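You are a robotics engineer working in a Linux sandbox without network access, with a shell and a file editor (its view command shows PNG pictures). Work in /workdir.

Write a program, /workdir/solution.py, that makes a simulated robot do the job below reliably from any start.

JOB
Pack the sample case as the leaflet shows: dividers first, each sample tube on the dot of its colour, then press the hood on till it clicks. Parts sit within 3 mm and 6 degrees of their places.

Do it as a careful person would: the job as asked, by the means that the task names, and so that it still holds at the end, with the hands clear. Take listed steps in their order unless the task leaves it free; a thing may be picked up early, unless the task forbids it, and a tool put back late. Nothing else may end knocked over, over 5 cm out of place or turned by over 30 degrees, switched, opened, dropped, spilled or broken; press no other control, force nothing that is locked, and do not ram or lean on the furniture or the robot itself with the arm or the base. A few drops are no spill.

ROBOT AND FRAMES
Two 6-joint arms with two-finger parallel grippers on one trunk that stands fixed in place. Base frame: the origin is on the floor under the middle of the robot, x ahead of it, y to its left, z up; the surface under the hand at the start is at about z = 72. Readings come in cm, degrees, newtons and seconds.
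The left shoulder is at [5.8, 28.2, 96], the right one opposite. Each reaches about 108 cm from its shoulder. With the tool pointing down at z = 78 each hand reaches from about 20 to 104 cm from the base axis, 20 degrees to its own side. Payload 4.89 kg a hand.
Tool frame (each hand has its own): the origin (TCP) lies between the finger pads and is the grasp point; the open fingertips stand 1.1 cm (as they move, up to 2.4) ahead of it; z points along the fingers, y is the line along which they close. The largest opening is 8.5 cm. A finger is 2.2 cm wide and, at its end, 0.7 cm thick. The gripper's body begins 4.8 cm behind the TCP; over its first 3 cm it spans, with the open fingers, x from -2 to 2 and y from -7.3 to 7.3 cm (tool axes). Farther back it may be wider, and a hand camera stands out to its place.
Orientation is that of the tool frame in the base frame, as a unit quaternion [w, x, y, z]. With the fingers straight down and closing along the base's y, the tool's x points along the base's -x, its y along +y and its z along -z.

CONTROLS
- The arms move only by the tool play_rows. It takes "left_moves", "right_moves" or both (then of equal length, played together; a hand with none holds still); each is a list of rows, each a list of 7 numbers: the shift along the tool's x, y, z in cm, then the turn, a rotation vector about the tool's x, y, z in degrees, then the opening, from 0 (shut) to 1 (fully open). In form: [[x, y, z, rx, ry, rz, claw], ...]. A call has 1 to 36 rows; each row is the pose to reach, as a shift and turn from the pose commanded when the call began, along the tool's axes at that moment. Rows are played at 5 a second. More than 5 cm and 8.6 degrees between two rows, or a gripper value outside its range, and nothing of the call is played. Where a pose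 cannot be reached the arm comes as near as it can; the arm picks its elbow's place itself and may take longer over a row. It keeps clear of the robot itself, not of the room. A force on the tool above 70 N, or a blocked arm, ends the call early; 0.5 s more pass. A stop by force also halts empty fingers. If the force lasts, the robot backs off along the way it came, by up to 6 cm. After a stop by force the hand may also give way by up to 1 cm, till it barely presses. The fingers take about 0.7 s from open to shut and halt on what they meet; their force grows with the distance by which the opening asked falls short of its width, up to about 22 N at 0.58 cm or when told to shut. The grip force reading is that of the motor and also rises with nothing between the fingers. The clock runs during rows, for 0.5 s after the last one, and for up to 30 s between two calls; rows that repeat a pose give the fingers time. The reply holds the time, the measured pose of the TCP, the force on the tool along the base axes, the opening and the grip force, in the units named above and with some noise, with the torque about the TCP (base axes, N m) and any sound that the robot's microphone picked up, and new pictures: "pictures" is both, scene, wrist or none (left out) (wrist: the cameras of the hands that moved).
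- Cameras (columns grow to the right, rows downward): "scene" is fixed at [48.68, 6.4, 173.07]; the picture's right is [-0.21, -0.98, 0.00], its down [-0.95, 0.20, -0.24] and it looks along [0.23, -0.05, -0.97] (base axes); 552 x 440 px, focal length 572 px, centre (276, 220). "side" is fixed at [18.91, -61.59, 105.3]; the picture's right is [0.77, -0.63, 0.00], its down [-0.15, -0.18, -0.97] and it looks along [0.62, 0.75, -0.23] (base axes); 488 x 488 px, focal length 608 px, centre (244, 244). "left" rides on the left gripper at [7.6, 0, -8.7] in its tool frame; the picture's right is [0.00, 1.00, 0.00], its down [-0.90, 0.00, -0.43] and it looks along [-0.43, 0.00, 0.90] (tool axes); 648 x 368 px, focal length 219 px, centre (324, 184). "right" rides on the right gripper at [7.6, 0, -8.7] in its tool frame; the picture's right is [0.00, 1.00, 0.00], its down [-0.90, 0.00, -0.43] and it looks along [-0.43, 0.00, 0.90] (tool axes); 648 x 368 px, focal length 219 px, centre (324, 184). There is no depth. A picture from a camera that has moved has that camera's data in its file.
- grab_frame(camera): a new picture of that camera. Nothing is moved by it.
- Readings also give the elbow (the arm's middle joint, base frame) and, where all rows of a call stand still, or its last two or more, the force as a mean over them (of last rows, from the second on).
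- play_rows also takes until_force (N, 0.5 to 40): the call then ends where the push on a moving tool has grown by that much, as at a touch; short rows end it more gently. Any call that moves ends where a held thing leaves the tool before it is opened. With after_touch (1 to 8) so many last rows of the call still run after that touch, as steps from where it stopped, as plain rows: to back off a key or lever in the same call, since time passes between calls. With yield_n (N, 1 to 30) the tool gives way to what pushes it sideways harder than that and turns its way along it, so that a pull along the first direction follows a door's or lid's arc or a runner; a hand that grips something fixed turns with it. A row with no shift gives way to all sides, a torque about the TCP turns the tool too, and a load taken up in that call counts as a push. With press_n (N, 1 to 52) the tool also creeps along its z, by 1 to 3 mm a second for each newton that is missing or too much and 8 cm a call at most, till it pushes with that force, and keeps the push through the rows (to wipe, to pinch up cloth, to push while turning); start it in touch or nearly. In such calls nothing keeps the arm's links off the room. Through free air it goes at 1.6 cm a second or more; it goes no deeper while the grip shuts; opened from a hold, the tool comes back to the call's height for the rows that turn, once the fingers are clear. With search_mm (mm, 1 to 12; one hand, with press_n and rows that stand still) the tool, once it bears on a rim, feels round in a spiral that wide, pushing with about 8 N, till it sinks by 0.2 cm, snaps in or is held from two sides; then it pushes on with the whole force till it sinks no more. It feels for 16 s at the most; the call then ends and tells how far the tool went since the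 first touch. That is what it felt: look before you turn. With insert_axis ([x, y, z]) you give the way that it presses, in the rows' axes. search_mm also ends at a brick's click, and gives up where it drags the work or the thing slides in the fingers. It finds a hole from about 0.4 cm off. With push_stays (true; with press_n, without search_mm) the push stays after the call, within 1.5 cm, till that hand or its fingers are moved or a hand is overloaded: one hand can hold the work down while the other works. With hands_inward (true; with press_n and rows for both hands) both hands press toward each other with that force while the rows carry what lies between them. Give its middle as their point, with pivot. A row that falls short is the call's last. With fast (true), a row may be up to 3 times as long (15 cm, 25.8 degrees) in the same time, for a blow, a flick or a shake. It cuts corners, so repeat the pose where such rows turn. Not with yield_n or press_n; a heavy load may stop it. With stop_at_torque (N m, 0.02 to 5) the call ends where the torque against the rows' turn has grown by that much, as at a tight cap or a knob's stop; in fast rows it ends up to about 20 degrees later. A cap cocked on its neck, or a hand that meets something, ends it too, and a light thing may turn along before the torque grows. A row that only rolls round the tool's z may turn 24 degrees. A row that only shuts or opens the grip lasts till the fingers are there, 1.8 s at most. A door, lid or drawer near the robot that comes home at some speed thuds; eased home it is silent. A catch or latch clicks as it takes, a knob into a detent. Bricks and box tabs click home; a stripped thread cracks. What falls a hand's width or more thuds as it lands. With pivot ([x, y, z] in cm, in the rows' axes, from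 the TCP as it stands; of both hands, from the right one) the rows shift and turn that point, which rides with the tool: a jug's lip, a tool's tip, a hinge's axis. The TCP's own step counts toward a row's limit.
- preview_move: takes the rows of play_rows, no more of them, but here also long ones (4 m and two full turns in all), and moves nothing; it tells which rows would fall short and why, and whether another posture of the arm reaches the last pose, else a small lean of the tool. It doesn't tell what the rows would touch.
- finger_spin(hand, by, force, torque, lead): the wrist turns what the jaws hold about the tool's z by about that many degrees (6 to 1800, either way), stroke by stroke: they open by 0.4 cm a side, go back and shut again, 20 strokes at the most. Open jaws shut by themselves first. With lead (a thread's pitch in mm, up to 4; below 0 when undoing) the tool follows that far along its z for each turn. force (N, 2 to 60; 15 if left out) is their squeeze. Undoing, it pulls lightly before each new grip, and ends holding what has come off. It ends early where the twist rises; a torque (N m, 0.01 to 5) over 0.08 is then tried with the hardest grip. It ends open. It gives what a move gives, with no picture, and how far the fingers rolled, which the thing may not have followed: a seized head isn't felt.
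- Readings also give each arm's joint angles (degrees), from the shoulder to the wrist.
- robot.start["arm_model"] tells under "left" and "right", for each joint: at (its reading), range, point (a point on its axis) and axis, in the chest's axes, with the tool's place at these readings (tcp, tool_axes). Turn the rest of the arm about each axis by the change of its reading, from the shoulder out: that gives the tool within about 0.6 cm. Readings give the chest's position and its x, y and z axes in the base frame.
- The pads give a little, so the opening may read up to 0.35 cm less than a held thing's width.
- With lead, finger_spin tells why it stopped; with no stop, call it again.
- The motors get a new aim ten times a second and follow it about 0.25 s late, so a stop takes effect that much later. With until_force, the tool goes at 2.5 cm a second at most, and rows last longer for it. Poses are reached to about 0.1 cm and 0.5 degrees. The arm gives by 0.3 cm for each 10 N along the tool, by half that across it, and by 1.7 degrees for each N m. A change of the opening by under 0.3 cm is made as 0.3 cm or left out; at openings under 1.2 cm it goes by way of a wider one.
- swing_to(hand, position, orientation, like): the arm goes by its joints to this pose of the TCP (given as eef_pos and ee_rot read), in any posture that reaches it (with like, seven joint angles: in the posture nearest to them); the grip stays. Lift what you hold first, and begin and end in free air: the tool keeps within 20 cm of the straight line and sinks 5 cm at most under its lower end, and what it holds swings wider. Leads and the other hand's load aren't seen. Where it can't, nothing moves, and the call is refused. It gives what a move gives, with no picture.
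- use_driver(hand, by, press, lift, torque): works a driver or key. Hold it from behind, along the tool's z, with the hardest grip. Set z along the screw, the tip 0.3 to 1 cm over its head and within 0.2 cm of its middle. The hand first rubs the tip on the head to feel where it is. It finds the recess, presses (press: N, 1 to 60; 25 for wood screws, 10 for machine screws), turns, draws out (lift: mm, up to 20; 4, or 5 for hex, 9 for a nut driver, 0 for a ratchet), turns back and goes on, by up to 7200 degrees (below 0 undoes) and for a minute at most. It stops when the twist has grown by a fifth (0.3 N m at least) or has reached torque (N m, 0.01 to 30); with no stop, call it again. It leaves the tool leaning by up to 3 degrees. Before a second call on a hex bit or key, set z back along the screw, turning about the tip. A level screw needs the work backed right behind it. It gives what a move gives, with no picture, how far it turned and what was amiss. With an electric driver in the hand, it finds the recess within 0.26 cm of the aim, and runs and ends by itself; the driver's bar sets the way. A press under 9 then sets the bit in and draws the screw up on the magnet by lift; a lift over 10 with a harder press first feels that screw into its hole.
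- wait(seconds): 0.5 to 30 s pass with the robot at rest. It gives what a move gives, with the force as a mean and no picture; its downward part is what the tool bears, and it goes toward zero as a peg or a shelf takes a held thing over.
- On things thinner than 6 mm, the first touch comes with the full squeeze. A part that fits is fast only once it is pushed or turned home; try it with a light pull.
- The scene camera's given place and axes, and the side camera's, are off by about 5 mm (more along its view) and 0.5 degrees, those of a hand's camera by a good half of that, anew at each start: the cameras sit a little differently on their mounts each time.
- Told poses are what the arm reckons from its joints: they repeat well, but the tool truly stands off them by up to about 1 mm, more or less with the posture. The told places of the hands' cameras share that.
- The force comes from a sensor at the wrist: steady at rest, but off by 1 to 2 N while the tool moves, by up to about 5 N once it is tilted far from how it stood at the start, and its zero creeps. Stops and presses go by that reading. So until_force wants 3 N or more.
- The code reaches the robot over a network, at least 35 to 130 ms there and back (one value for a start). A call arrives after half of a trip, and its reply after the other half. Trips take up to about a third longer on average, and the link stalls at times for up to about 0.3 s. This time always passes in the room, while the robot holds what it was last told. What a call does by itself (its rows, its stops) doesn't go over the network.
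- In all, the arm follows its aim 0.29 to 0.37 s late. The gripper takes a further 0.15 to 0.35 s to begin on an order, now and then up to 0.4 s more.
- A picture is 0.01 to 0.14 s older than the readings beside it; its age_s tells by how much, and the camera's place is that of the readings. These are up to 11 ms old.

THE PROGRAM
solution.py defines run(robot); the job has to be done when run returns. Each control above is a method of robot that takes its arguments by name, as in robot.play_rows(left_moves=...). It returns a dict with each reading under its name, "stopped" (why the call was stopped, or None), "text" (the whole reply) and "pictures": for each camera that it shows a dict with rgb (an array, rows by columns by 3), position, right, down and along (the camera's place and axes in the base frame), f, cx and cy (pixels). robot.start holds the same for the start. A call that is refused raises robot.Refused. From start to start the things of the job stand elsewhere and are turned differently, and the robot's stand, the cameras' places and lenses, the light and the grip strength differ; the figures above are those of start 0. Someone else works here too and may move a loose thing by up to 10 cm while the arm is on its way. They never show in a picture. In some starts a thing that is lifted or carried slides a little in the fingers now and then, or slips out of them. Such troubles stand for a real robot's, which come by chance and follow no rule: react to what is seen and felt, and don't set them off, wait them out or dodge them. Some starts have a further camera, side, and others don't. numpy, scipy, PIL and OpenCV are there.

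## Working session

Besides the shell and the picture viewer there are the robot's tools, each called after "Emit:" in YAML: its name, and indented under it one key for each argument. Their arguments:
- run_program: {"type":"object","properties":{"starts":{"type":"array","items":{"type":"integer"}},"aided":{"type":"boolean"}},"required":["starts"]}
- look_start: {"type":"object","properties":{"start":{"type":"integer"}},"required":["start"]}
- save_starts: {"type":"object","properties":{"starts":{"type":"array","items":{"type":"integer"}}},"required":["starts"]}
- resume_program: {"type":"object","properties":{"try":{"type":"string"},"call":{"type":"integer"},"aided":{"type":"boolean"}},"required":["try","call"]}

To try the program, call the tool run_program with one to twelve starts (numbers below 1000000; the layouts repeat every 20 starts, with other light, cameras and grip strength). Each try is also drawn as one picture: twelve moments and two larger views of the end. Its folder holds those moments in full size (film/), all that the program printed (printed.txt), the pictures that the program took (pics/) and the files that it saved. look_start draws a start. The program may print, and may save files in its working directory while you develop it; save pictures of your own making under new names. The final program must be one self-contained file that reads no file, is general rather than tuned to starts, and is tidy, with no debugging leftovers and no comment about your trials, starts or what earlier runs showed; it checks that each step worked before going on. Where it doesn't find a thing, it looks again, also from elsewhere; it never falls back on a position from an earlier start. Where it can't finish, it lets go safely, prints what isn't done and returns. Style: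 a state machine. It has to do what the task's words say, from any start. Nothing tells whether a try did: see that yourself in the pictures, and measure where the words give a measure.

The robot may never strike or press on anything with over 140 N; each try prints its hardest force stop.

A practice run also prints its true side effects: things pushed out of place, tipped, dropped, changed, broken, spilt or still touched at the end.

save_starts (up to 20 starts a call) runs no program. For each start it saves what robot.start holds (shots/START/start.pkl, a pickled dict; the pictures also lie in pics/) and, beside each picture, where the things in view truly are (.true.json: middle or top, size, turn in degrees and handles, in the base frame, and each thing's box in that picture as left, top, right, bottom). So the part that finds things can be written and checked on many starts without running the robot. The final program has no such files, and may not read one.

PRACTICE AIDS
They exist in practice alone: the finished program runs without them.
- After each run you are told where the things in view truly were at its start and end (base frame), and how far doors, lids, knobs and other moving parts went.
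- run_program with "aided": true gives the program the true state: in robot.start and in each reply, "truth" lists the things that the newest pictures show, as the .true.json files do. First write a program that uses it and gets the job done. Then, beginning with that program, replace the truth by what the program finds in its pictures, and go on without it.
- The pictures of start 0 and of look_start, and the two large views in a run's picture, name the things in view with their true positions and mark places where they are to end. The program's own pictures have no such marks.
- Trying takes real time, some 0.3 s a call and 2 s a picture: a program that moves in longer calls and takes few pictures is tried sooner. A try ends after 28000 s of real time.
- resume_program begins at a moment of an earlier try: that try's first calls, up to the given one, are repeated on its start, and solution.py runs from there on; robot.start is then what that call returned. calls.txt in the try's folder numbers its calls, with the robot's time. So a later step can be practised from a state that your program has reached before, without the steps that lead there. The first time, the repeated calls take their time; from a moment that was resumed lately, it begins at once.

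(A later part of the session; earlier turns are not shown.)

```bash
cd /workdir && cat src/p5_world.py
```

```text
# ---------------------------------------------------------------- the table as last seen

class World:
    """Where the case, the rack and the parts are, kept up to date from pictures."""

    def __init__(self):
        self.parts = packing_list()
        self.hood = self.parts[-1]
        self.case = self.rack = None
        self.empty_case, self.rack_shape = case_shape(), rack_shape()

    def case_shape(self):
        packed = [part for part in self.parts[:-1] if part.packed]
        shape = case_shape([part.paint for part in packed if isinstance(part, Tube)])
        for part in packed:
            shape.include(part.shape, part.seat, 1.0 if isinstance(part, Tube) else 0.01)
        return shape

    def walls(self):
        """The case's four walls and its floor."""
        return [block.at(self.case) for block in self.empty_case.blocks]

    def blocks(self, without=None, case=True, rack=True, glass=True):
        """The bulk of all that is known on the table."""
        blocks = []
        if case and self.case is not None:
            blocks += self.walls()
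        if rack and self.rack is not None:
            blocks += [block.at(self.rack) for block in self.rack_shape.blocks]
        for part in self.parts:
            if part is not without and (case or not part.packed) and (glass or part is not self.hood):
                blocks += part.blocks()
        return blocks

    def clearance(self, tool, opening, part):
        """How much room a hand has from the table and from all on it but the part."""
        blocks = hand_blocks(tool, opening)
        return min(room(blocks, self.blocks(part)), lowest(blocks) - TABLE)

    def find_case(self, views, radius=14):
        """Update the case's pose; gives how far it has moved, or None if it isn't seen."""
        shape, others = self.case_shape(), self.blocks(case=False, glass=False)
        found = []
        if self.case is not None:
            same = Sighting(shape, self.case, views, 0.4 * LEVEL, others)
            veiled = self.hood.pose is not None and self.in_case(self.hood.middle(), 3)
            if same.edges > 0.7 and same.paint > 0.45 or veiled and same.edges > 0.42:
                return self.set_case(same.pose)
            found.append(same)
        centre = place(views[0].camera() if self.case is None else self.case)
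        found += search(shape, seeds_around(centre, radius, 0.9, range(0, 360, 9)), views, LEVEL, others)
        best = max(found, key=lambda sighting: sighting.score, default=None)
        return self.set_case(best.pose) if best and best.edges > 0.5 and best.score > 0.85 else None

    def set_case(self, pose):
        moved = np.inf if self.case is None else norm(between(self.case, pose) * (1, 1, 1, 0, 0, 0.15))
        self.case = pose
        for part in self.parts:
            if part.packed:
                part.pose = pose @ part.seat
        return moved

    def align(self, views):
        """Take out what error is left in the cameras' places, so that all pictures agree on the case."""
        shape, others = self.case_shape(), self.blocks(case=False, glass=False)
        for view in views:
            seen = fit(shape, self.case, [view], np.array([0.1, 0.1, 0.05, 0.1, 0.1, 0.1]), others)
            view.told = self.case @ inv(seen) @ view.told

    def in_case(self, points, margin=0.0):
        return (abs(apply(inv(self.case), points)[..., :2]) < np.add((9.05, 4.85), margin)).all(-1)

    def in_rack(self, points):
        return self.rack is not None and (abs(apply(inv(self.rack), points)) < (8.8, 5.5, 3)).all(-1)

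    def find_rack(self, views, centre, radius):
        """Update the rack's pose, and that of the dividers in it; tells whether it was seen."""
        shape, others = self.rack_shape, self.blocks(rack=False, glass=False)
        found = [] if self.rack is None else [Sighting(shape, self.rack, views, 0.5 * LEVEL, others)]
        if not found or found[0].edges < 0.7 or found[0].paint < 0.3:
            found += search(shape, seeds_around(centre, radius, 0.9, range(0, 180, 9)), views, LEVEL, count=5)
        best = max(found, key=lambda sighting: sighting.score, default=None)
        if best is None or best.edges < 0.45 or best.paint < 0.2:
            return False
        if self.rack is not None:
            best.pose = nearest([best.pose, best.pose @ turn('z', 180)], self.rack)
            for part in self.parts:
                if isinstance(part, Divider) and part.pose is not None and self.in_rack(part.middle()):
                    part.pose = best.pose @ inv(self.rack) @ part.pose
        self.rack = best.pose
        return True

    def find(self, part, views, centre, radius, fallen=True, doubt=0.0):
        """Look for a part around a point, standing and, if need be, fallen; tells whether it was seen.

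        Some doubt is allowed where a closer look will follow.
        """
        best, most = None, -np.inf
        finders = [(self.standing, 0.1, 1.5), (self.lying, 0.12, 1.9), (self.fallen, 0, 1.9), (self.unmoved, 0, 0)]
        for finder, bonus, enough in finders if fallen else finders[:1]:
            for sighting in finder(part, views, centre, radius):
                misses = sum(norm(part.middle(sighting.pose) - miss) < 2 for miss in part.misses)
                merit = sighting.score + 0.6 * (sighting.edges - 0.8) + bonus - 0.25 * misses
                if merit > most and part.convinces(sighting, doubt):
                    best, most = sighting, merit
            if most > enough:
                break
        if best:
            part.shape, part.pose = best.shape, best.pose
        return bool(best)

    def standing(self, part, views, centre, radius):
        """The sightings of a part that stands as it should: in its seat, in the rack or on the table."""
        others = self.blocks(part, glass=False)
        found = [Sighting(part.standing, self.case @ part.seat, views, part.play, others)]
        if isinstance(part, Divider):
            return found + self.racked(part, views, centre, radius)
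        if isinstance(part, Tube):
            return found + search(part.standing, seeds_around(centre, radius, 0.6, [0]), views, part.play, others, 4)
        seeds = seeds_around(centre, radius, 0.8, range(0, 180, 9))
        return found + search(part.standing, seeds[~self.in_case(seeds[:, :3, 3], 4)], views, part.play, others, 6)

    def racked(self, part, views, centre, radius):
        """The sightings of a divider in the rack's slots: outer ones first, as they are easier to get at."""
        if not self.find_rack(views, centre, radius + 5):
            return []
        taken = [other.middle() for other in self.parts
                 if isinstance(other, Divider) and other is not part and other.pose is not None]
        slots = [self.rack @ move(0, y, FLOOR) for y in sorted(RACK_SLOTS, key=abs, reverse=True)]
        slots = [slot for slot in slots if all(norm(part.middle(slot) - middle) > 1.5 for middle in taken)]
        shape, spread = part.standing, part.play * (1, 1, 0.3, 0.3, 0.3, 0.5)
        found = [Sighting(shape, climb(shape, slot, views, spread), views, part.play) for slot in slots]
        found = [sighting for sighting in found if part.convinces(sighting)]
        return [sighting for sighting in found if sighting.edges > max(other.edges for other in found) - 0.15][:1]

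    def lying(self, part, views, centre, radius):
        """The sightings of a part in the ways in which it can lie on the bare table."""
        found = []
        spots = seeds_around(centre, radius, 0.6, range(0, 360, 10))
        spots = spots[~(self.in_case(spots[:, :3, 3]) | self.in_rack(spots[:, :3, 3]))]
        for rest in part.rests:
            upward = abs(rest[2, :3]) > 0.7
            spread = np.r_[np.where(upward, 0.08, 0.5), np.where(upward, 6, 0.5)]
            found += self.polish(part, spots @ rest.astype(np.float32), views, spread)
        return found

    def fallen(self, part, views, centre, radius):
        """The sightings of a part in any attitude, around the points that have its paint."""
        points = painted_points(part.paint, self.sieves(part, views), centre, radius)
        attitudes = (np.array(part.attitudes()) @ move(*-np.array(part.heart))).astype(np.float32)
        corners = np.vstack([block.corners() for block in part.loose.blocks])
        depths = (attitudes[:, 2, :3] @ corners.T).min(1) + attitudes[:, 2, 3]
        i, j = np.nonzero(points[:, 2:] + depths > TABLE - 0.6)
        seeds = attitudes[j]
        seeds[:, :3, 3] += points[i]
        return self.polish(part, seeds, views, part.tumble) if len(seeds) else []

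    def unmoved(self, part, views, *_):
        """The sightings of a fallen part where it was last seen."""
        known = part.pose is not None and part.shape is part.loose
        return self.polish(part, part.pose[None], views, part.tumble) if known else []

    def sieves(self, part, views):
        """The pictures, and the same again without the things that are easily taken for a part."""
        if part.paint != 'white':
            return views
        known = [block for other in self.parts[:-1] if other is not part for block in other.blocks()]
        return views + [view.without(known + self.walls()[:4]) for view in views]

    def polish(self, part, seeds, views, spread):
        """Search for a fallen part, then try again from the best finds and from the poses that look like them."""
        others = self.blocks(part, glass=False)
        found = search(part.loose, seeds, views, spread, others, 12, self.sieves(part, views))
        found = [sighting for sighting in found if self.has_room(part, sighting.pose)][:3]
        starts = [pose for sighting in found for pose in part.lookalikes(sighting.pose)]
        starts += [climb(part.loose, sighting.pose, views, spread, others) for sighting in found]
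        again = [Sighting(part.loose, pose, views, spread, others) for pose in starts]
        return found + [sighting for sighting in again if self.has_room(part, sighting.pose)]

    def has_room(self, part, pose):
        """Whether a part can be at a pose: above the table, and not where the case's walls or another part are."""
        blocks = [block.at(pose) for block in part.loose.blocks]
        others = [other for other in self.parts[:-1] if other is not part and other.pose is not None]
        core = np.vstack([block.core() for block in blocks])
        taken = [block.contains(core) for other in others if other.packed for block in other.blocks()]
        free = (room(blocks, self.walls()) > -0.5 and np.any(taken, axis=0).mean() < 0.4
                and all(norm(part.middle(pose) - other.middle()) > 0.6 for other in others))
        return lowest(blocks) > TABLE - 0.7 and (free or part is self.hood)

    def refine(self, part, views):
        """Tells whether a part is still where it was last seen; the pose of a standing one is improved."""
        sighting = Sighting(part.shape, part.pose, views, part.play, self.blocks(part, glass=False))
        if part.shape is part.loose:
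            return sighting.edges > 0.55 and norm(place(sighting.pose) - place(part.pose)) < 0.8
        there = part.convinces(sighting, 0.3)
        if there:
            part.pose = sighting.pose
        return there

    def confirm(self, part, views):
        """Tells whether the pictures show a part in its seat."""
        part.shape, part.pose = part.standing, self.case @ part.seat
        return self.refine(part, views) and part.sits_in(self.case)


# ---------------------------------------------------------------- planning

class Plan(NamedTuple):
    cost: float
    hand: Hand = None
    grip: Grip = None
    pose: np.ndarray = None    # of the part


NO_PLAN = Plan(np.inf)


def cheapest(plans, *extras):
    """The best of some plans, with further costs that are worked out only where they can matter."""
    best = NO_PLAN
    for plan in sorted(plans, key=lambda plan: plan.cost):
        cost = plan.cost
        for extra in extras:
            if cost < best.cost:
                cost += extra(plan)
        if cost < best.cost:
            best = plan._replace(cost=cost)
    return best


def crowding(spare):
    return 10 * max(0.3 - spare, 0) + 40 * max(-spare, 0) if spare > -0.25 else np.inf


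def plan_seat(world, part, hand, grip):
    """Which way round the part best goes into the case."""
    plans = [Plan(max(hand.effort(raised(seat @ grip.pose, height)) for height in (0, 9)), hand, grip, seat)
             for seat in part.seats(world.case)]
    return cheapest(plans, lambda plan: crowding(world.clearance(plan.pose @ grip.pose, grip.width + 1.2, part)))


def plan_hand_over(world, part, giver, held):
    """Where one hand should offer the part, and how the other then takes it."""
    taker, plans = giver.other, []
    giving = hand_blocks(held.pose, held.opening)
    for yaw, grip in itertools.product(part.twins, part.grips()[:5]):
        grip = grip._replace(pose=turn('z', yaw) @ grip.pose)
        ways = np.array([-held.pose[:3, 2], -grip.pose[:3, 2]])
        if not -0.6 < ways[0] @ ways[1] < 0.6 or grip.pose[:3, 0] @ ways[0] > 0.3:
            continue
        up, across = unit(ways.sum(0)), unit(ways[0] - ways[1]) * giver.side
        upright = np.eye(4)
        upright[:3, :3] = np.cross(across, up), across, up
        for lean in (-20, 0, 20):
            pose = move(60, 0, TABLE + 20) @ turn('y', lean) @ upright
            plans.append(Plan(giver.effort(pose @ held.pose) + taker.effort(grip.tool(pose, 5)) + grip.cost, taker, grip, pose))
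    return cheapest(plans, lambda plan: crowding(room(hand_blocks(plan.grip.pose, plan.grip.opening), giving) - 0.4),
                    lambda plan: plan_seat(world, part, taker, plan.grip).cost)


def plan_grasp(world, part, hands):
    """The hand, the grip and the way round that are easiest at both ends and clear of other things."""
    plans, onward = [], {}
    for hand, yaw, grip in itertools.product(hands, part.twins, part.grips()):
        pose = part.pose @ turn('z', yaw)
        tool = pose @ grip.pose
        if 180 - tilt(tool) < 48:
            cost = max(hand.effort(tool), hand.effort(raised(tool, 9))) + ((180 - tilt(tool)) / 14) ** 2 + grip.cost
            cost += 6 * sum(norm(between(tool, fumble) * (1, 1, 1, 0.15, 0.15, 0.15)) < 1 for fumble in part.fumbles)
            plans.append(Plan(cost + 0.2 * (hand is not hands[0]), hand, grip, pose))

    def next_step(plan):
        key = plan.hand, plan.grip.pose.tobytes()
        if key not in onward:
            onward[key] = (plan_seat if plan.grip.final else plan_hand_over)(world, part, plan.hand, plan.grip).cost
        return onward[key]

    def coming(plan):
        return crowding(world.clearance(plan.pose @ plan.grip.pose, plan.grip.opening, part))

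    def closing(plan):
        return min(40 * max(-world.clearance(plan.pose @ plan.grip.pose, plan.grip.width, part) - 0.05, 0), 12)

    return cheapest(plans, coming, closing, next_step)
```

```bash
cd /workdir && cat src/p6_job.py
```

```text
# ---------------------------------------------------------------- the job

PATIENCE = 10                                  # setbacks with one part, before it is given up
BOTH_SIDES = ((-8, 16), (-8, -16))             # pitch and roll of the hand for each picture
ALL_ROUND = ((-4, 25), (-24, 0), (-4, -25))


class State(Enum):
    CALIBRATE = auto()
    SURVEY = auto()
    CHOOSE = auto()
    LOCATE = auto()
    SEEK = auto()
    PICK = auto()
    HAND_OVER = auto()
    CARRY = auto()
    INSERT = auto()
    CHECK = auto()
    INSPECT = auto()
    PRESS = auto()
    RECOVER = auto()
    GIVE_UP = auto()
    SET_DOWN = auto()
    FINISH = auto()
    STOPPED = auto()


WAY_OUT = {State.GIVE_UP: State.SET_DOWN, State.SET_DOWN: State.FINISH, State.FINISH: State.STOPPED}


class Job:
    """The state machine. Each state is the method of its name, which returns the next state."""

    def __init__(self, robot):
        self.rig, self.world = Rig(robot), World()
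        self.uncalibrated = list(self.rig.hands)
        self.part = None                 # the part in work
        self.hand = self.rig.hands[1]    # the hand that works on it
        self.grip = None                 # how the hand holds it; None while it doesn't
        self.origin = None               # the tool's pose where it was picked up
        self.setbacks = 0                # since the last part went in
        self.retries = 0                 # since the hand took hold

    def run(self):
        state = State.CALIBRATE
        while state is not State.STOPPED:
            try:
                state = getattr(self, state.name.lower())()
            except Trouble as trouble:
                print(f'{state.name.lower()} {self.part.name if self.part else "camera"}: {trouble}')
                self.setbacks += 1
                state = WAY_OUT.get(state, State.RECOVER if self.setbacks < PATIENCE else State.GIVE_UP)

    # -- looking round

    def overview(self, hand):
        """Pictures of the table from high up, on this hand's side; from other places after each setback."""
        hand.take_turn()
        y, z = 6 + hand.side * (16, 26, 8)[self.setbacks % 3], TABLE + (29, 24)[self.setbacks % 2]
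        stands = ((44, 0), (60, 0), (78, 10)) if self.setbacks else ((56, 0), (78, 10))
        return [hand.look(flat(x, y, 0, z) @ DOWN @ turn('y', -lean), FULL_OPENING) for x, lean in stands]

    def panorama(self):
        """Pictures of the whole table, and the middle of what they show."""
        views = [view for hand in self.rig.hands[::-1] for view in self.overview(hand)]
        self.world.find_case(views, 40)
        return views, np.mean([place(view.camera()) for view in views], axis=0) + (12, 0, 0)

    def look_round(self, hand, point, distance, yaw, slants):
        """Pictures of a point from several sides."""
        hand.take_turn()
        return [hand.look(hand.viewpoint(point, distance, yaw, *slant), FULL_OPENING) for slant in slants]

    def calibrate(self):
        """Learn where a hand's camera truly sits, from pictures of the case."""
        hand, world = self.uncalibrated[0], self.world
        hand.mount[:] = 0
        shape = world.case_shape()

        def seeming_pose(views, centre, radius):
            found = search(shape, seeds_around(centre, radius, 0.9, range(0, 360, 9)), views, UNCALIBRATED)
            if not found or found[0].edges < 0.55 or found[0].paint < 0.35:
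                raise Trouble('the case is not in sight')
            return found[0].pose

        pose = seeming_pose(self.overview(hand), place(hand.pose) - (8, 0, 0), 42)
        poses, views = [], []
        for stand in ((32, 0, 0, 0), (21, -75, 0, 0), (22, -30, 0, 28), (22, 0, -25, 0), (22, 30, 0, -28), (21, 75, 0, 0)):
            views.append(hand.look(hand.viewpoint(place(pose), *stand)))
            pose = seeming_pose(views[-1:], place(pose), 13)
            poses.append(pose)
        pose, share = calibrate(shape, poses, views)
        if share < 0.6:
            raise Trouble('the pictures of the case disagree')
        world.set_case(pose)
        self.uncalibrated.pop(0)
        return State.CALIBRATE if self.uncalibrated else State.SURVEY

    def survey(self):
        """Note where everything is."""
        views, centre = self.panorama()
        for part in self.world.parts:
            self.world.find(part, views, centre, 48, fallen=False, doubt=0.4)
        self.setbacks = 0
        return State.CHOOSE

    def choose(self):
        """Go on to the next part; the dividers, and then the tubes, are first looked over together."""
        parts = self.world.parts
        self.part = next((part for part in parts if not part.packed), None)
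        if self.part is None:
            return State.FINISH
        if any(part.packed and not part.inspected and type(part) is not type(self.part) for part in parts):
            return State.INSPECT
        return State.SEEK if self.part.pose is None else State.LOCATE

    def seek(self):
        """Look for a lost part: with each hand around where it was last seen, then all over the table."""
        part, world = self.part, self.world
        spot = None if part.pose is None else np.r_[part.middle()[:2], TABLE + 2]
        part.pose = None
        if spot is not None and len(part.misses) % 3 < 2:
            for hand in sorted(self.rig.hands, key=lambda hand: norm(hand.base - spot)):
                if hand.side * spot[1] > -15:
                    views = self.look_round(hand, spot, 28, 0, ALL_ROUND)
                    world.find_case(views)
                    if world.find(part, views, spot, part.stray, doubt=0.15):
                        return State.LOCATE
        if not world.find(part, *self.panorama(), 48, doubt=0.4):
            raise Trouble('it is nowhere in sight')
        return State.LOCATE

    # -- taking a part

    def locate(self):
        """Look at the part from close by, till it is seen where the hand expects it."""
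        part, world = self.part, self.world
        for _ in range(3):
            plan = plan_grasp(world, part, (self.hand, self.hand.other))
            expected = part.middle()
            hand = self.hand = plan.hand or min(self.rig.hands, key=lambda hand: norm(hand.base - expected))
            yaw = -hand.posture(plan.pose @ plan.grip.pose).roll if plan.hand else 0
            views = self.look_round(hand, expected, 21, yaw, ALL_ROUND if part.shape is part.loose else BOTH_SIDES)
            if not world.find(part, views, expected, 13):
                part.misses.append(expected)
                raise Trouble('it is not where it was')
            if norm(part.middle() - expected) < 3:
                break
        if part.sits_in(world.case) and (part is not world.hood or self.rig.clicked):
            part.inspected = True
            return self.done()
        return State.PICK

    def pick(self):
        part, world = self.part, self.world
        _, hand, grip, pose = plan_grasp(world, part, (self.hand, self.hand.other))
        if hand is None:
            part.misses.append(part.middle())
            raise Trouble('no hand can get at it')
        self.hand, part.pose = hand, pose
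        part.fumbles.append(grip.tool(pose))
        hand.take_turn()
        ready = grip.tool(part.pose, 3)
        hand.travel(raised(ready, max(CLEAR_HEIGHT - lowest(hand_blocks(ready, grip.opening)), 0)), grip.opening)
        if hand.feel(ready, hold=2, pictures='wrist'):
            raise Trouble('something is in the way')
        if not world.refine(part, [hand.view(self.rig.reply['pictures'][hand.name])]):
            raise Trouble('it is no longer there')
        self.take(hand, grip)
        self.origin = hand.pose
        part.misses, part.fumbles = [], []
        return State.CARRY if grip.final else State.HAND_OVER

    def take(self, hand, grip):
        """Close a hand on the part. One that lies flat is pinched with the fingertips down on what it lies on."""
        part = self.part
        pinch = isinstance(part, Divider) and grip.width > 1
        hand.go(grip.tool(part.pose, 2.6))
        hand.feel(grip.tool(part.pose, -0.35 if pinch else 0), pace=0.3 if pinch else 0.5)
        if norm(place(hand.pose) - place(grip.tool(part.pose))) > 0.5:
            raise Trouble('the fingers met something')
        if pinch:
            hand.go(hand.aim @ move(z=fingertip(grip.opening) - fingertip(grip.width)))
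        hand.grip(0)
        if not hand.holds(grip.width):
            hand.grip(grip.opening)
            raise Trouble('the fingers missed it')
        self.hand, self.grip, self.retries = hand, grip, 0
        part.shape = part.loose
        self.check_hold()

    def check_hold(self):
        self.part.pose = self.hand.pose @ inv(self.grip.pose)
        if not self.hand.holds(self.grip.width):
            raise Trouble('it is not in the fingers')

    def lift(self):
        self.hand.other.park()
        self.hand.rise([block.at(inv(self.grip.pose)) for block in self.part.shape.blocks], pace=1.5)
        self.check_hold()

    def see_hold(self, views):
        """See how the part truly sits in the fingers; tells whether that could be made out."""
        part, spread = self.part, self.grip.slide()
        others = self.world.blocks(part, glass=False)
        starts = [part.pose, climb(part.shape, part.pose, views, spread, others)]
        best = max((Sighting(part.shape, start, views, spread, others) for start in starts),
                   key=lambda sighting: sighting.edges)
        if best.edges > 0.4:
            part.pose, self.grip = best.pose, self.grip._replace(pose=inv(best.pose) @ self.hand.pose)
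        return best.edges > 0.4

    def hand_over(self):
        """Pass a fallen part to the other hand, which takes it the way it has to go in."""
        part, giver = self.part, self.hand
        self.lift()
        _, taker, grip, pose = plan_hand_over(self.world, part, giver, self.grip)
        if taker is None:
            raise Trouble('the other hand can not take it over')
        giver.go(placed(giver.aim, (*place(giver.aim)[:2], pose[2, 3])), pace=3)
        giver.travel(pose @ self.grip.pose, pace=3)
        for distance in (12, 4):
            views = [taker.look(grip.tool(part.pose if distance < 12 else pose, distance), grip.opening), giver.look()]
            self.check_hold()
            if not self.see_hold(views):
                raise Trouble('it can not be made out in the fingers')
        held = self.grip
        self.take(taker, grip)
        giver.grip(held.opening)
        giver.go(giver.aim @ move(z=-8), pace=2)
        self.origin = placed(self.above_seat(0), place(self.origin))
        return State.CARRY

    # -- putting it in

    def above_seat(self, height):
        """The tool's pose that holds the part so high over its seat, the same way round as it is now."""
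        return raised(nearest(self.part.seats(self.world.case), self.part.pose) @ self.grip.pose, height)

    def height(self):
        """How high the held part is over its seat."""
        return self.hand.pose[2, 3] - self.above_seat(0)[2, 3]

    def carry(self):
        """Bring the part over its seat, following the case if that has been moved."""
        part, hand, world = self.part, self.hand, self.world
        for _ in range(3):
            self.lift()
            seat = plan_seat(world, part, hand, self.grip).pose
            if seat is None:
                raise Trouble('its seat is out of reach')
            view = hand.look(raised(seat @ self.grip.pose, CLEAR_HEIGHT - seat[2, 3]), pace=3)
            self.check_hold()
            moved = world.find_case([view])
            if moved is None:
                raise Trouble('the case is not in sight')
            if moved < 1:
                return State.INSERT
        raise Trouble('the case does not stay in one place')

    def side_view(self, point):
        """A pose for the free hand from which it sees a point slantwise, along the line on which the fingers close."""
        hand, other = self.hand, self.hand.other
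        busy = hand_blocks(hand.pose, hand.gap) + self.part.blocks()
        options = []
        for azimuth, distance in itertools.product(range(40, 149, 12), (27, 30, 34, 40)):
            lens = (flat(*point[:2], other.side * (azimuth - 90), point[2]) @ turn('x', -53 * other.side)
                    @ move(z=distance))
            tool = lens @ turn('x', 33 * other.side) @ DOWN @ turn('y', 10) @ move(*-np.array(LENS))
            askew = 1 - abs(unit(place(lens)[:2] - point[:2]) @ hand.pose[:2, 1])
            options.append((other.effort(tool) + 6 * askew + distance / 6 + RANDOM.uniform(0, self.setbacks), tool))
        for cost, tool in sorted(options, key=lambda option: option[0]):
            blocks = hand_blocks(tool, 0)
            if np.isfinite(cost) and lowest(blocks) > CLEAR_HEIGHT and room(blocks, busy) > 2.9:
                return tool
        raise Trouble('the free hand finds no place to look from')

    def both_views(self):
        """What the two hands see of the case, which has to be where it was."""
        views = [self.hand.look(self.hand.aim), self.hand.other.look()]
        moved = self.world.find_case(views)
        if moved is None or moved > 1:
            raise Trouble('the case is not where it was')
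        self.world.align(views)
        return views

    def aim_from(self, height):
        """Stop a little over a height, see how the part hangs there, and set it right."""
        if self.hand.feel(self.above_seat(height + 0.7), hold=1):
            raise Trouble('something is in the way')
        self.check_hold()
        self.see_hold(self.both_views())
        self.hand.go(self.above_seat(height + 0.5), hold=1)

    def lower(self):
        """Let the part down by feel; tells whether it came to rest in its seat.

        Where it catches on an edge it is jiggled, or eased up and set down a little aside.
        """
        part, hand = self.part, self.hand
        axes = part.pose[:3, :2].T
        for jiggle, aside in ((0, 0), (0.18, 0), (0, (1, 1)), (0, (-1, -1)), (0, (1, -1)), (0, (-1, 1)), (0.3, 0)):
            shift = move(*0.11 * np.multiply(aside, (1, 1)) @ axes)
            if jiggle:
                hand.jiggle(axes, jiggle)
            if aside:
                hand.follow([raised(hand.aim, 0.3)] + 2 * [shift @ self.above_seat(self.height() + 0.3)])
            touched = any(hand.feel(shift @ self.above_seat(height), pace=pace)
                          for height, pace in ((part.entry - 0.5, 0.15), (-0.4, 0.3)) if height < self.height() - 0.1)
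            self.check_hold()
            if self.height() < part.slack:
                return touched
        return False

    def insert(self):
        part, hand = self.part, self.hand
        hand.other.travel(self.side_view(apply(self.world.case @ part.seat, 5 * UP)), 0)
        if part.hover > part.entry:
            self.aim_from(part.hover)
        for _ in range(3):
            self.aim_from(part.entry)
            if self.lower():
                return State.PRESS if part is self.world.hood else State.CHECK
            hand.go(self.above_seat(part.entry + 1), pace=1)
        raise Trouble('it does not go in')

    def let_go(self):
        self.hand.grip(min(self.grip.width + 1.2, FULL_OPENING))
        self.grip = None
        self.hand.rise()

    def check(self):
        """Let go, and look whether the part sits in its place."""
        self.let_go()
        if not self.world.confirm(self.part, self.both_views()):
            raise Trouble('it does not sit right')
        return self.done()

    def done(self):
        print(f'packed the {self.part.name}')
        self.part.packed, self.part.shape = True, self.part.standing
        self.setbacks = 0
        return State.CHOOSE

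    def inspect(self):
        """Look over the packed parts before the next kind goes in; one that is amiss is taken up again."""
        world = self.world
        views = self.look_round(self.hand, apply(world.case, 3 * UP), 22, 0, ((-8, 12), (-8, -12)))
        if world.find_case(views) is None:
            raise Trouble('the case is not in sight')
        for part in world.parts:
            if part.packed and not part.inspected:
                part.packed = part.inspected = world.confirm(part, views)
        return State.CHOOSE

    def press(self):
        """Press the hood down, harder by steps, till it clicks."""
        for force in (8, 14, 20, 27, 34, 42, 50):
            if not self.rig.clicked:
                self.hand.push(force)
        self.hand.push(2)
        if not self.rig.clicked or self.height() > 0.4:
            raise Trouble('it does not click')
        self.let_go()
        return self.done()

    # -- when something has gone wrong

    def holding(self):
        if self.grip and not self.hand.holds(self.grip.width):
            self.part.pose, self.grip = self.hand.pose @ inv(self.grip.pose), None
        return self.grip is not None

    def recover(self):
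        """Get clear. A lost part is sought; with one still held, the case is. After some tries it is taken anew."""
        hand, world = self.hand, self.world
        if not self.holding():
            for each in (hand, hand.other):
                each.rise()
            if self.uncalibrated:
                return State.CALIBRATE
            return State.SEEK if self.part else State.SURVEY
        if not self.grip.final:
            hand.other.go(hand.other.aim @ move(z=-6), pace=2)
        self.retries += 1
        if self.retries == 3:
            self.take_back()
            self.put_down()
            return State.LOCATE
        if not self.grip.final:
            return State.HAND_OVER
        self.lift()
        views = [hand.look(hand.viewpoint(place(world.case), 34), pace=3)]
        self.check_hold()
        views.append(hand.other.look(self.side_view(apply(world.case, 5 * UP)), 0))
        world.find_case(views, 20)
        return State.CARRY

    def take_back(self):
        """Bring the held part over the place where it was picked up."""
        self.lift()
        self.hand.travel(raised(self.origin, self.hand.aim[2, 3] - self.origin[2, 3]), pace=3)
        self.check_hold()

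    def put_down(self):
        """Lower the held part till it rests on something, and let go."""
        try:
            self.hand.feel(raised(self.hand.aim, TABLE - 0.3 - lowest(self.part.blocks())))
        finally:
            self.part.pose = self.hand.pose @ inv(self.grip.pose)
            self.let_go()

    def give_up(self):
        if self.holding():
            self.take_back()
        return State.SET_DOWN

    def set_down(self):
        if self.holding():
            self.put_down()
        return State.FINISH

    def finish(self):
        missing = [part.name for part in self.world.parts if not part.packed]
        print('Not done: ' + ', '.join(missing) if missing else 'The case is packed and shut.')
        for hand in self.rig.hands:
            hand.park()
        return State.STOPPED


def run(robot):
    Job(robot).run()
```

```bash
cd /workdir && cat src/harness.py build.py mkdrop.sh t_fall.py ldev.py dsum.py sh.sh; cat tmp/stop1.py; ls; ls tries 2>/dev/null | tail -15
```

```text
# ================================================================ DEV HARNESS (not in the final program)
import sys, pickle, time, traceback, copy
np.set_printoptions(precision=2, suppress=True, linewidth=170)
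LOG = []; EVENTS = []; NOTES = []; JOB = [None]; STATE = ['']; CALLS = [0]
def note(*a):
    NOTES.append(' '.join(str(x) for x in a))
def _truth(r):
    T = r.get('truth')
    return None if T is None else (T['things'] if isinstance(T, dict) else T)
_view = Hand.view
def view(self, picture):
    v = _view(self, picture); j = JOB[0]; r = LASTR[0]
    v.index = len(LOG)
    LOG.append(dict(pic={**picture, 'rgb': cv2.imencode('.png', picture['rgb'])[1]}, hand=self.name, T=self.pose, gap=self.gap, To=self.other.pose, gapo=self.other.gap,
                    mount=self.mount.copy(), truth=_truth(r), state=STATE[0], part=j.part.name if j.part else None, call=CALLS[0]))
    return v
Hand.view = view
LASTR = [None]
class Spy:
    def __init__(s, robot): s.robot = robot; s.start = robot.start; s.Refused = robot.Refused
    def __getattr__(s, n):
        def f(**k):
            r = getattr(s.robot, n)(**k); LASTR[0] = r; CALLS[0] += 1
            extra = [l for l in r['text'].split('\n') if l and not l.startswith(('time', 'left_', 'right_', 'chest', 'right joints', 'left joints'))] if n == 'play_rows' else []
            if n == 'play_rows':
                h = 'left' if 'left_moves' in k else 'right'
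                if extra or r['stopped'] or 'press_n' in k:
                    note('   #%d' % CALLS[0], h[0], np.array(r[h + '_eef_pos']), 'F', r[h + '_contact_force'], 'T', r[h + '_ft_torque'], 'gap', r[h + '_finger_gap'], (r['stopped'] or '').replace('the force on the tool changed by as much as', 'force')[:60], [e[:150] for e in extra if e[:20] not in (r['stopped'] or '')])
            return r
        return f
def _near(name, pose, part):
    want = {'Divider': 'divider', 'Tube': 'sample tube', 'Hood': 'case hood'}[type(part).__name__] if part else 'sample case'
    mid = part.middle(pose) if part else apply(pose, 1.55 * UP)
    T = [t for l in LOG[-2:] for t in (l['truth'] or []) if t['name'].endswith(want)]
    if not T: return ''
    t = min(T[::-1], key=lambda t: round(norm(mid - t['centre']), 1))
    return 'err%s tilt %.1f/%s' % (mid - t['centre'], tilt(pose), t['tilt'])
_S = Sighting.__init__
SIGHT = []
def _sinit(s, *a, **k): _S(s, *a, **k); SIGHT.append('%.2f+%.2f' % (s.edges, s.paint))
Sighting.__init__ = _sinit
def _wrap(cls, name, after):
    old = getattr(cls, name)
    def new(self, *a, **k):
        n = len(SIGHT); out = old(self, *a, **k); after(self, out, a, ' '.join(SIGHT[n:][:7]).replace('0.', '.')); return out
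    setattr(cls, name, new)
def _ix(views): return [v.index for v in views]
_wrap(World, 'find_case', lambda w, o, a, s: (note('  case', _ix(a[0]), o if o is None else round(o, 2), s, _near('', w.case, None) if o is not None else ''), EVENTS.append(('case', _ix(a[0]), w.case, [p.name for p in w.parts if p.packed]))))
_wrap(World, 'find', lambda w, o, a, s: (note('  find', a[0].name, _ix(a[1]), o, s, (_near('', a[0].pose, a[0]) + (' LOOSE' if a[0].shape is a[0].loose else '')) if o else ''), EVENTS.append(('loose' if a[0].shape is a[0].loose else 'find', _ix(a[1]), a[0].pose if o else None, a[0].name))))
_wrap(World, 'refine', lambda w, o, a, s: (note('  refine', a[0].name, _ix(a[1]), o, s, _near('', a[0].pose, a[0])), EVENTS.append(('loose' if a[0].shape is a[0].loose else 'refine', _ix(a[1]), a[0].pose, a[0].name))))
_wrap(World, 'confirm', lambda w, o, a, s: note('  confirm', o, between(w.case @ a[0].seat, a[0].pose)))
_wrap(World, 'fallen', lambda w, o, a, s: note('  fallen', ' '.join('%.2f+%.2f' % (x.edges, x.paint) for x in o)))
_m = Job.see_hold
def see_hold(j, views):
    g = j.grip; o = _m(j, views)
    note('  hold', _ix(views), ' '.join(SIGHT[-2:]), 'slid', between(inv(g.pose), inv(j.grip.pose)), _near('', j.part.pose, j.part))
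    EVENTS.append(('loose', _ix(views), j.part.pose, j.part.name)); return o
Job.see_hold = see_hold
_ch = Job.check_hold
def check_hold(j):
    _ch(j)
    if sys._getframe(1).f_code.co_name == 'lower': note('  height', round(j.height(), 2))
Job.check_hold = check_hold
_sv = Job.side_view
def side_view(j, p):
    t = _sv(j, p); d = unit(apply(t, LENS)[:2] - p[:2]); note('  side az %.0f off %.0f' % (bearing(d), np.degrees(np.arccos(min(1, abs(d @ j.hand.pose[:2, 1])))))); return t
Job.side_view = side_view
_pg = plan_grasp
def plan_grasp(*a):
    t = time.process_time(); o = _pg(*a)
    note('  plan', o.hand and (o.hand.name, 'cost %.1f slant %.0f width %.1f' % (o.cost, 180 - tilt(o.pose @ o.grip.pose), o.grip.width), o.grip.final), 'cpu %.1f' % (time.process_time() - t)); return o
CAL = []
_cal = calibrate
def calibrate(*a):
    o = _cal(*a); CAL.append((round(o[1], 2), _near('', o[0], None))); return o
SNAP = {}
for st in State:
    if hasattr(Job, st.name.lower()):
        def mk(n, old):
            def new(j):
                STATE[0] = n; w = j.world
                SNAP[CALLS[0]] = dict(state=n, case=w.case, rack=w.rack, parts={p.name: (p.pose, p.packed, p.inspected, p.shape is p.loose) for p in w.parts}, part=j.part.name if j.part else None,
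                                      hand=j.rig.hands.index(j.hand) if j.hand else None, grip=j.grip and tuple(j.grip), origin=j.origin, clicked=j.rig.clicked, mounts=[h.mount.copy() for h in j.rig.hands],
                                      aims=[h.aim for h in j.rig.hands], openings=[h.opening for h in j.rig.hands], uncal=len(j.uncalibrated))
                note(n.upper(), j.part.name if j.part else '', j.hand.name if j.hand else '', '#%d' % CALLS[0], 't=%.0f' % j.rig.reply['time'])
                try: return old(j)
                except Trouble as t: note('TROUBLE', t); raise
                finally:
                    if n == 'calibrate': note('  mounts', j.rig.hands[0].mount, j.rig.hands[1].mount, ' '.join(SIGHT[-8:]), CAL[-1:])
            return new
        setattr(Job, st.name.lower(), mk(st.name.lower(), getattr(Job, st.name.lower())))
_print = print
def print(*a):
    note('>', *a)
    if not str(a[0]).startswith('packed'): _print(*a)
def restore(j, s):
    w = j.world; w.case, w.rack = s['case'], s['rack']
    if isinstance(s['parts'], list): s['part'] = None if s['part'] is None else w.parts[s['part']].name; s['parts'] = {p.name: x for p, x in zip(w.parts, s['parts'])}
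    w.parts[:] = [p for p in w.parts if p.name in s['parts']]
    for p, (pose, packed, ins, loose) in zip(w.parts, s['parts'].values()): p.pose, p.packed, p.inspected, p.shape = pose, packed, ins, p.loose if loose else p.standing
    j.part = {p.name: p for p in w.parts}.get(s['part']); j.hand = None if s['hand'] is None else j.rig.hands[s['hand']]
    j.grip, j.origin, j.rig.clicked = s['grip'] and Grip(*s['grip']), s['origin'], s['clicked']; j.uncalibrated = j.rig.hands[2 - s['uncal']:]
    for h, m, a, o in zip(j.rig.hands, s['mounts'], s['aims'], s['openings']): h.mount[:] = m; h.aim = a; h.opening = o
    first = [getattr(j, s['state'])]; real = j.calibrate
    j.calibrate = lambda: first.pop()() if first else real()
def run(robot):
    t0 = time.process_time(); j = JOB[0] = Job(Spy(robot)); LASTR[0] = robot.start
    if RESUME: restore(j, RESUME); CALLS[0] = RESUME['call']
    try:
        EXTRA(j); j.run()
    except Exception: _print(traceback.format_exc()[-1200:]); note(traceback.format_exc())
    finally:
        _print('calls', CALLS[0], 'pics', len(LOG), 'cpu %.0f' % (time.process_time() - t0), 't %.0f' % j.rig.reply['time'])
        pickle.dump((LOG, EVENTS), open('log.pkl', 'wb')); pickle.dump(SNAP, open('snap.pkl', 'wb')); open('notes.txt', 'w').write('\n'.join(NOTES))
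RESUME = None
def EXTRA(j): pass
"""build.py [final] | [resume RUN CALL] [extra FILE]"""
import sys,glob,pickle,ast
a=sys.argv[1:]
s=''.join(open(f).read() for f in sorted(glob.glob('/workdir/src/p[0-9]_*.py')))
if 'final' not in a:
    s+=open('/workdir/src/harness.py').read()
    if 'resume' in a:
        i=a.index('resume'); S=pickle.load(open(f'/workdir/runs/{a[i+1]}/snap.pkl','rb'))[int(a[i+2])]; S['call']=int(a[i+2])
        s+=f'RESUME = pickle.loads({pickle.dumps(S)!r})\n'; print('resume at',S['state'])
    if 'extra' in a: s+=open(a[a.index('extra')+1]).read()
ast.parse(s); open('/workdir/solution.py','w').write(s); print(len(s.split('\n')),'lines')
#!/bin/bash
# mkdrop.sh div|tube|hood SEED [build args]
case $1 in
 div) L="['long divider','first short divider','second short divider','third short divider']";;
 tube) L="[c+' tube' for c in 'black red yellow blue purple orange green white'.split()]+['hood']";;
esac
sed -e "s/DROPLIST/$L/" -e "s/SEED/$2/" tmp/drop.py > tmp/drop_x.py; shift; shift
python build.py extra tmp/drop_x.py "$@"
exec(open('/workdir/ldev.py').read())
import os
def cases(runs,per=3):
    for run in runs:
        L,E=load(run); S=pickle.load(open(f'/workdir/runs/{run}/snap.pkl','rb')); seen=set(); cnt={}; old={}
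        for k,ix,pose,x in E:
            if k not in('find','loose') or not 2<=len(ix)<=3 or tuple(ix) in seen: continue
            st=L[ix[0]]['state']
            if st not in('seek','locate'): continue
            seen.add(tuple(ix)); s=S[max(c for c in S if c<L[ix[0]]['call'])]
            w=World(); w.case,w.rack=s['case'],s['rack']
            P=s['parts'] if isinstance(s['parts'],dict) else {p.name:v for p,v in zip(w.parts,s['parts'])}
            w.parts[:]=[p for p in w.parts if p.name in P]
            for p in w.parts: p.pose,p.packed,p.inspected,lo=P[p.name]; p.shape=p.loose if lo else p.standing
            part=[p for p in w.parts if p.name==x][0]
            if st=='locate' and not cnt.get((x,'seek')): continue
            cnt[x,st]=cnt.get((x,st),0)+1
            if cnt[x,st]>per or part.pose is None: continue
            want={'Divider':'divider','Tube':'sample tube','Hood':'case hood'}[type(part).__name__]
            T=[t for i in ix for t in (L[i]['truth'] or []) if t['name'].endswith(want)]
            T=[t for t in T if all(norm(np.subtract(t['centre'],o))>1 for n,o in old.items() if n!=x)]
            if st=='seek' and cnt[x,st]==1 and [t for t in T if t['tilt']>20]: old[x]=[t for t in T if t['tilt']>20][0]['centre']
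            T=[t for t in T if t['tilt']>20 or all(q is part or q.pose is None or norm(q.middle()-t['centre'])>1.2 for q in w.parts)]
            yield run,st,ix,w,part,[lview(L[i]) for i in ix],T
if __name__=='__main__':
    kind=sys.argv[1]; runs=[d.split('/')[-1] for a in sys.argv[2:] for d in sorted(glob.glob(f'/workdir/runs/{a}*'))]; good=n=0; t0=time.process_time(); G=[]
    for run,st,ix,w,part,V,T in cases(runs,int(os.environ.get("PER",2))):
        if kind not in part.name: continue
        c=np.r_[part.middle()[:2],TABLE+2]; part.pose=None
        if not T or min(norm(np.subtract(t['centre'],c)[:2]) for t in T)>(19 if st=='seek' else 11): continue
        ok=w.find(part,V,c,part.stray if st=='seek' else 13,doubt=.15*(st=='seek')); n+=1; line='none'
        if ok:
            t=min(T,key=lambda t:norm(part.middle()-t['centre'])); e=part.middle()-t['centre']; dt=tilt(part.pose)-t['tilt']
            s=Sighting(part.shape,part.pose,V,0.01*part.play,w.blocks(part,glass=False))
            line='%s tilt %.0f/%d %.2f+%.2f'%(e,tilt(part.pose),t['tilt'],s.edges,s.paint)
            if norm(e)<.35 and abs(dt)<4: good+=1; G.append((round(s.edges,2),round(s.paint,2))); continue
        print(run[-3:],part.name,st,ix,line,[(t['centre'],t['tilt']) for t in T if t['tilt']>20][:1] if line=='none' else '',flush=True)
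    print(good,'of',n,'cpu/find %.1f'%((time.process_time()-t0)/n),'weakest',[tuple(map(float,g)) for g in sorted(G)[:5]],min(g[1] for g in G))
exec(open('/workdir/vdev.py').read())
for f in sorted(glob.glob('/workdir/src/p[3-9]_*.py')): exec(open(f).read())
def load(run):
    L,E=pickle.load(open(f'/workdir/runs/{run}/log.pkl','rb')); return L,E
def lview(l,mount=None):
    pic={**l['pic'],'rgb':cv2.imdecode(l['pic']['rgb'],1)}
    return View(pic,l['mount'].copy() if mount is None else mount,[b.at(l['T']) for b in finger_blocks(l['gap'])]+hand_blocks(l['To'],l['gapo']))
PARTS={p.name:p for p in packing_list()}
def show(run,ids,z=3,crop=(200,150),cols=3,path='/workdir/tmp/a.png',kinds=None):
    L,E=load(run); ims=[]
    for i in ids:
        v=lview(L[i]); items=[]
        for k,ix,pose,x in E:
            if i in ix and pose is not None and (kinds is None or k in kinds):
                items.append((case_shape([n.split()[0] for n in x]) if k=='case' else PARTS[x].loose if k in('measure','loose') else PARTS[x].standing,pose))
        im=draw(v,items,z,crop if items else None) if items or not crop else cv2.resize(v.rgb,(int(crop[0]*z),int(crop[0]*z*368/648)))
        cv2.putText(im,str(i),(5,20),0,.7,(255,255,0),2); ims.append(im)
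    sheet(ims,cols,path)
"""dsum.py RUNPREFIX: one line per drop/slip: where it lay (truth), grips tried, troubles"""
import sys,glob,re,pickle
for d in sorted(x for a in sys.argv[1:] for x in glob.glob(f'/workdir/runs/{a}*')):
    try: N=open(d+'/notes.txt').read().split('\n')
    except Exception: continue
    cur=None; st=''
    for l in N+['END']:
        m=re.match(r'([A-Z_]+) (.*?) (left|right) #(\d+)',l)
        if m: st,part,call=m[1],m[2],m[4]
        if l.startswith('FORCED DROP'):
            if cur: print(' '.join(cur),'...')
            cur=[d[-3:],' '.join(l.split()[2:4]).replace(' divider','').replace(' tube','').replace(' u',''),'#'+call]
        if l.startswith('TROUBLE'):
            t=l[8:].replace('it ','').replace('the ','')[:26]
            if cur is None and ('drop' in t or 'slipped' in t or 'not in fingers' in t): cur=[d[-3:],part.replace(' divider','').replace(' tube',''),'#'+call]
            if cur is not None and 'drop' not in t: cur.append('!'+t)
        if cur is None: continue
        if l.startswith('  find') and st=='SEEK' and 'err' in l:
            e=[float(x) for x in l.split('err[')[1].split(']')[0].split()]; cur.append('(%s%s)'%(l.split('tilt ')[1].split()[0],' OFF %.1f'%max(map(abs,e)) if max(map(abs,e))>.35 else ''))
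        if l.startswith('  plan') and st=='PICK':
            m=re.search(r'cost (\S+) slant (\S+) width (\S+)\'',l); cur.append('w%s/s%s/c%.0f'%(m[3],m[2],float(m[1])) if m else 'noplan')
        if l.startswith('> packed') or l.startswith('GIVE_UP') or l=='END': print(' '.join(cur),'OK' if 'packed' in l else 'FAIL'); cur=None
#!/bin/bash
# sh.sh RUN FROM-PATTERN NLINES [WIDTH]
awk -v p="$2" '$0 ~ p {f=1} f{print}' /workdir/runs/$1/notes.txt | grep -v -e '^> ' -e '^RECOVER' -e '^  side' -e '^  fallen' -e '^  case' | sed -e "s/\['stops so far[^]]*\]//" -e 's/stopped in row [0-9]* ([a-z]* hand)://' -e 's/True //' -e 's/ cpu .*//' -e 's/ divider//' -e 's/ T \[[^]]*\]//' | head -$3 | cut -c1-${4:-165}
PATIENCE = 6
def EXTRA(j):
    j.choose = lambda: State.STOPPED
ba0.py
ba1.py
ba2.py
build.py
colstat.py
dev.py
dsum.py
fitdims.py
ldev.py
lib0.py
mkdrop.sh
nn.sh
old
pics
proto_core.py
proto_run.py
runs
sh.sh
shots
solution.py
src
start0
summ.py
summ2.py
t_all.py
t_fall.py
t_hold.py
t_hood.py
t_plan.py
t_side.py
t_start.py
t_survey.py
t_tubes.py
tmp
vdev.py
```

```bash
cd /workdir && cp -r src old/src_ctx7 && ls runs | tr '\n' ' ' && time PER=4 python t_fall.py divider 023_start124 023_start125 023_start126
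```

```text
002_start0 003_start0 004_start1 005_start1 005_start2 005_start3 005_start4 005_start5 005_start7 006_start1 006_start10 006_start11 006_start12 006_start13 006_start14 006_start15 006_start16 006_start17 006_start19 006_start5 006_start8 008_start2 009_start2 010_start2 011_start2 012_start2 013_start2 014_start100 014_start101 014_start102 014_start103 014_start104 014_start105 014_start106 014_start107 014_start108 014_start109 015_start109 016_start1 016_start15 016_start17 016_start5 017_start110 017_start111 017_start112 018_start113 018_start114 018_start116 019_start113 020_start117 020_start118 020_start119 021_start130 021_start131 021_start132 021_start133 021_start134 021_start135 021_start136 021_start137 021_start138 021_start139 022_start136 023_start120 023_start121 023_start122 023_start123 023_start124 023_start125 023_start126 023_start127 124 long divider seek [23, 24, 25] [ 0.17 -0.28 -0.25] tilt 4/0 0.77+0.55 
124 long divider locate [26, 27] [-0.01  0.3  -1.44] tilt 179/0 0.77+0.24 
124 long divider locate [49, 50, 51] [0.02 0.06 0.41] tilt 169/172 0.76+0.52 
124 third short divider seek [103, 104, 105] [-2.55 -0.69 -1.14] tilt 90/90 0.98+0.19 
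125 long divider seek [23, 24, 25] [ 0.03 -0.22 -0.08] tilt 1/10 0.90+0.94 
125 long divider locate [26, 27] [ 0.02 -0.19 -0.02] tilt 1/10 0.97+0.98 
125 first short divider seek [40, 41, 42] none []
126 long divider locate [26, 27, 28] [-0.84  0.55 -0.98] tilt 180/0 0.67+0.25 
126 first short divider locate [54, 55, 56] [ 1.03 -2.94  1.59] tilt 155/90 0.74+0.55 
126 second short divider seek [76, 77, 78] [28.    0.21  2.37] tilt 31/90 0.79+0.41 
126 third short divider seek [113, 114, 115] [-0.08  0.65 -1.17] tilt 90/90 0.96+0.46 
126 third short divider locate [116, 117, 118] [ 0.27  1.12 -1.38] tilt 91/90 0.69+0.51 
15 of 27 cpu/find 18.0 weakest [(0.83, 0.7), (0.87, 0.49), (0.9, 0.71), (0.9, 0.94), (0.91, 0.49)] 0.4
real	8m10.544s
user	8m5.778s
sys	0m1.437s
```

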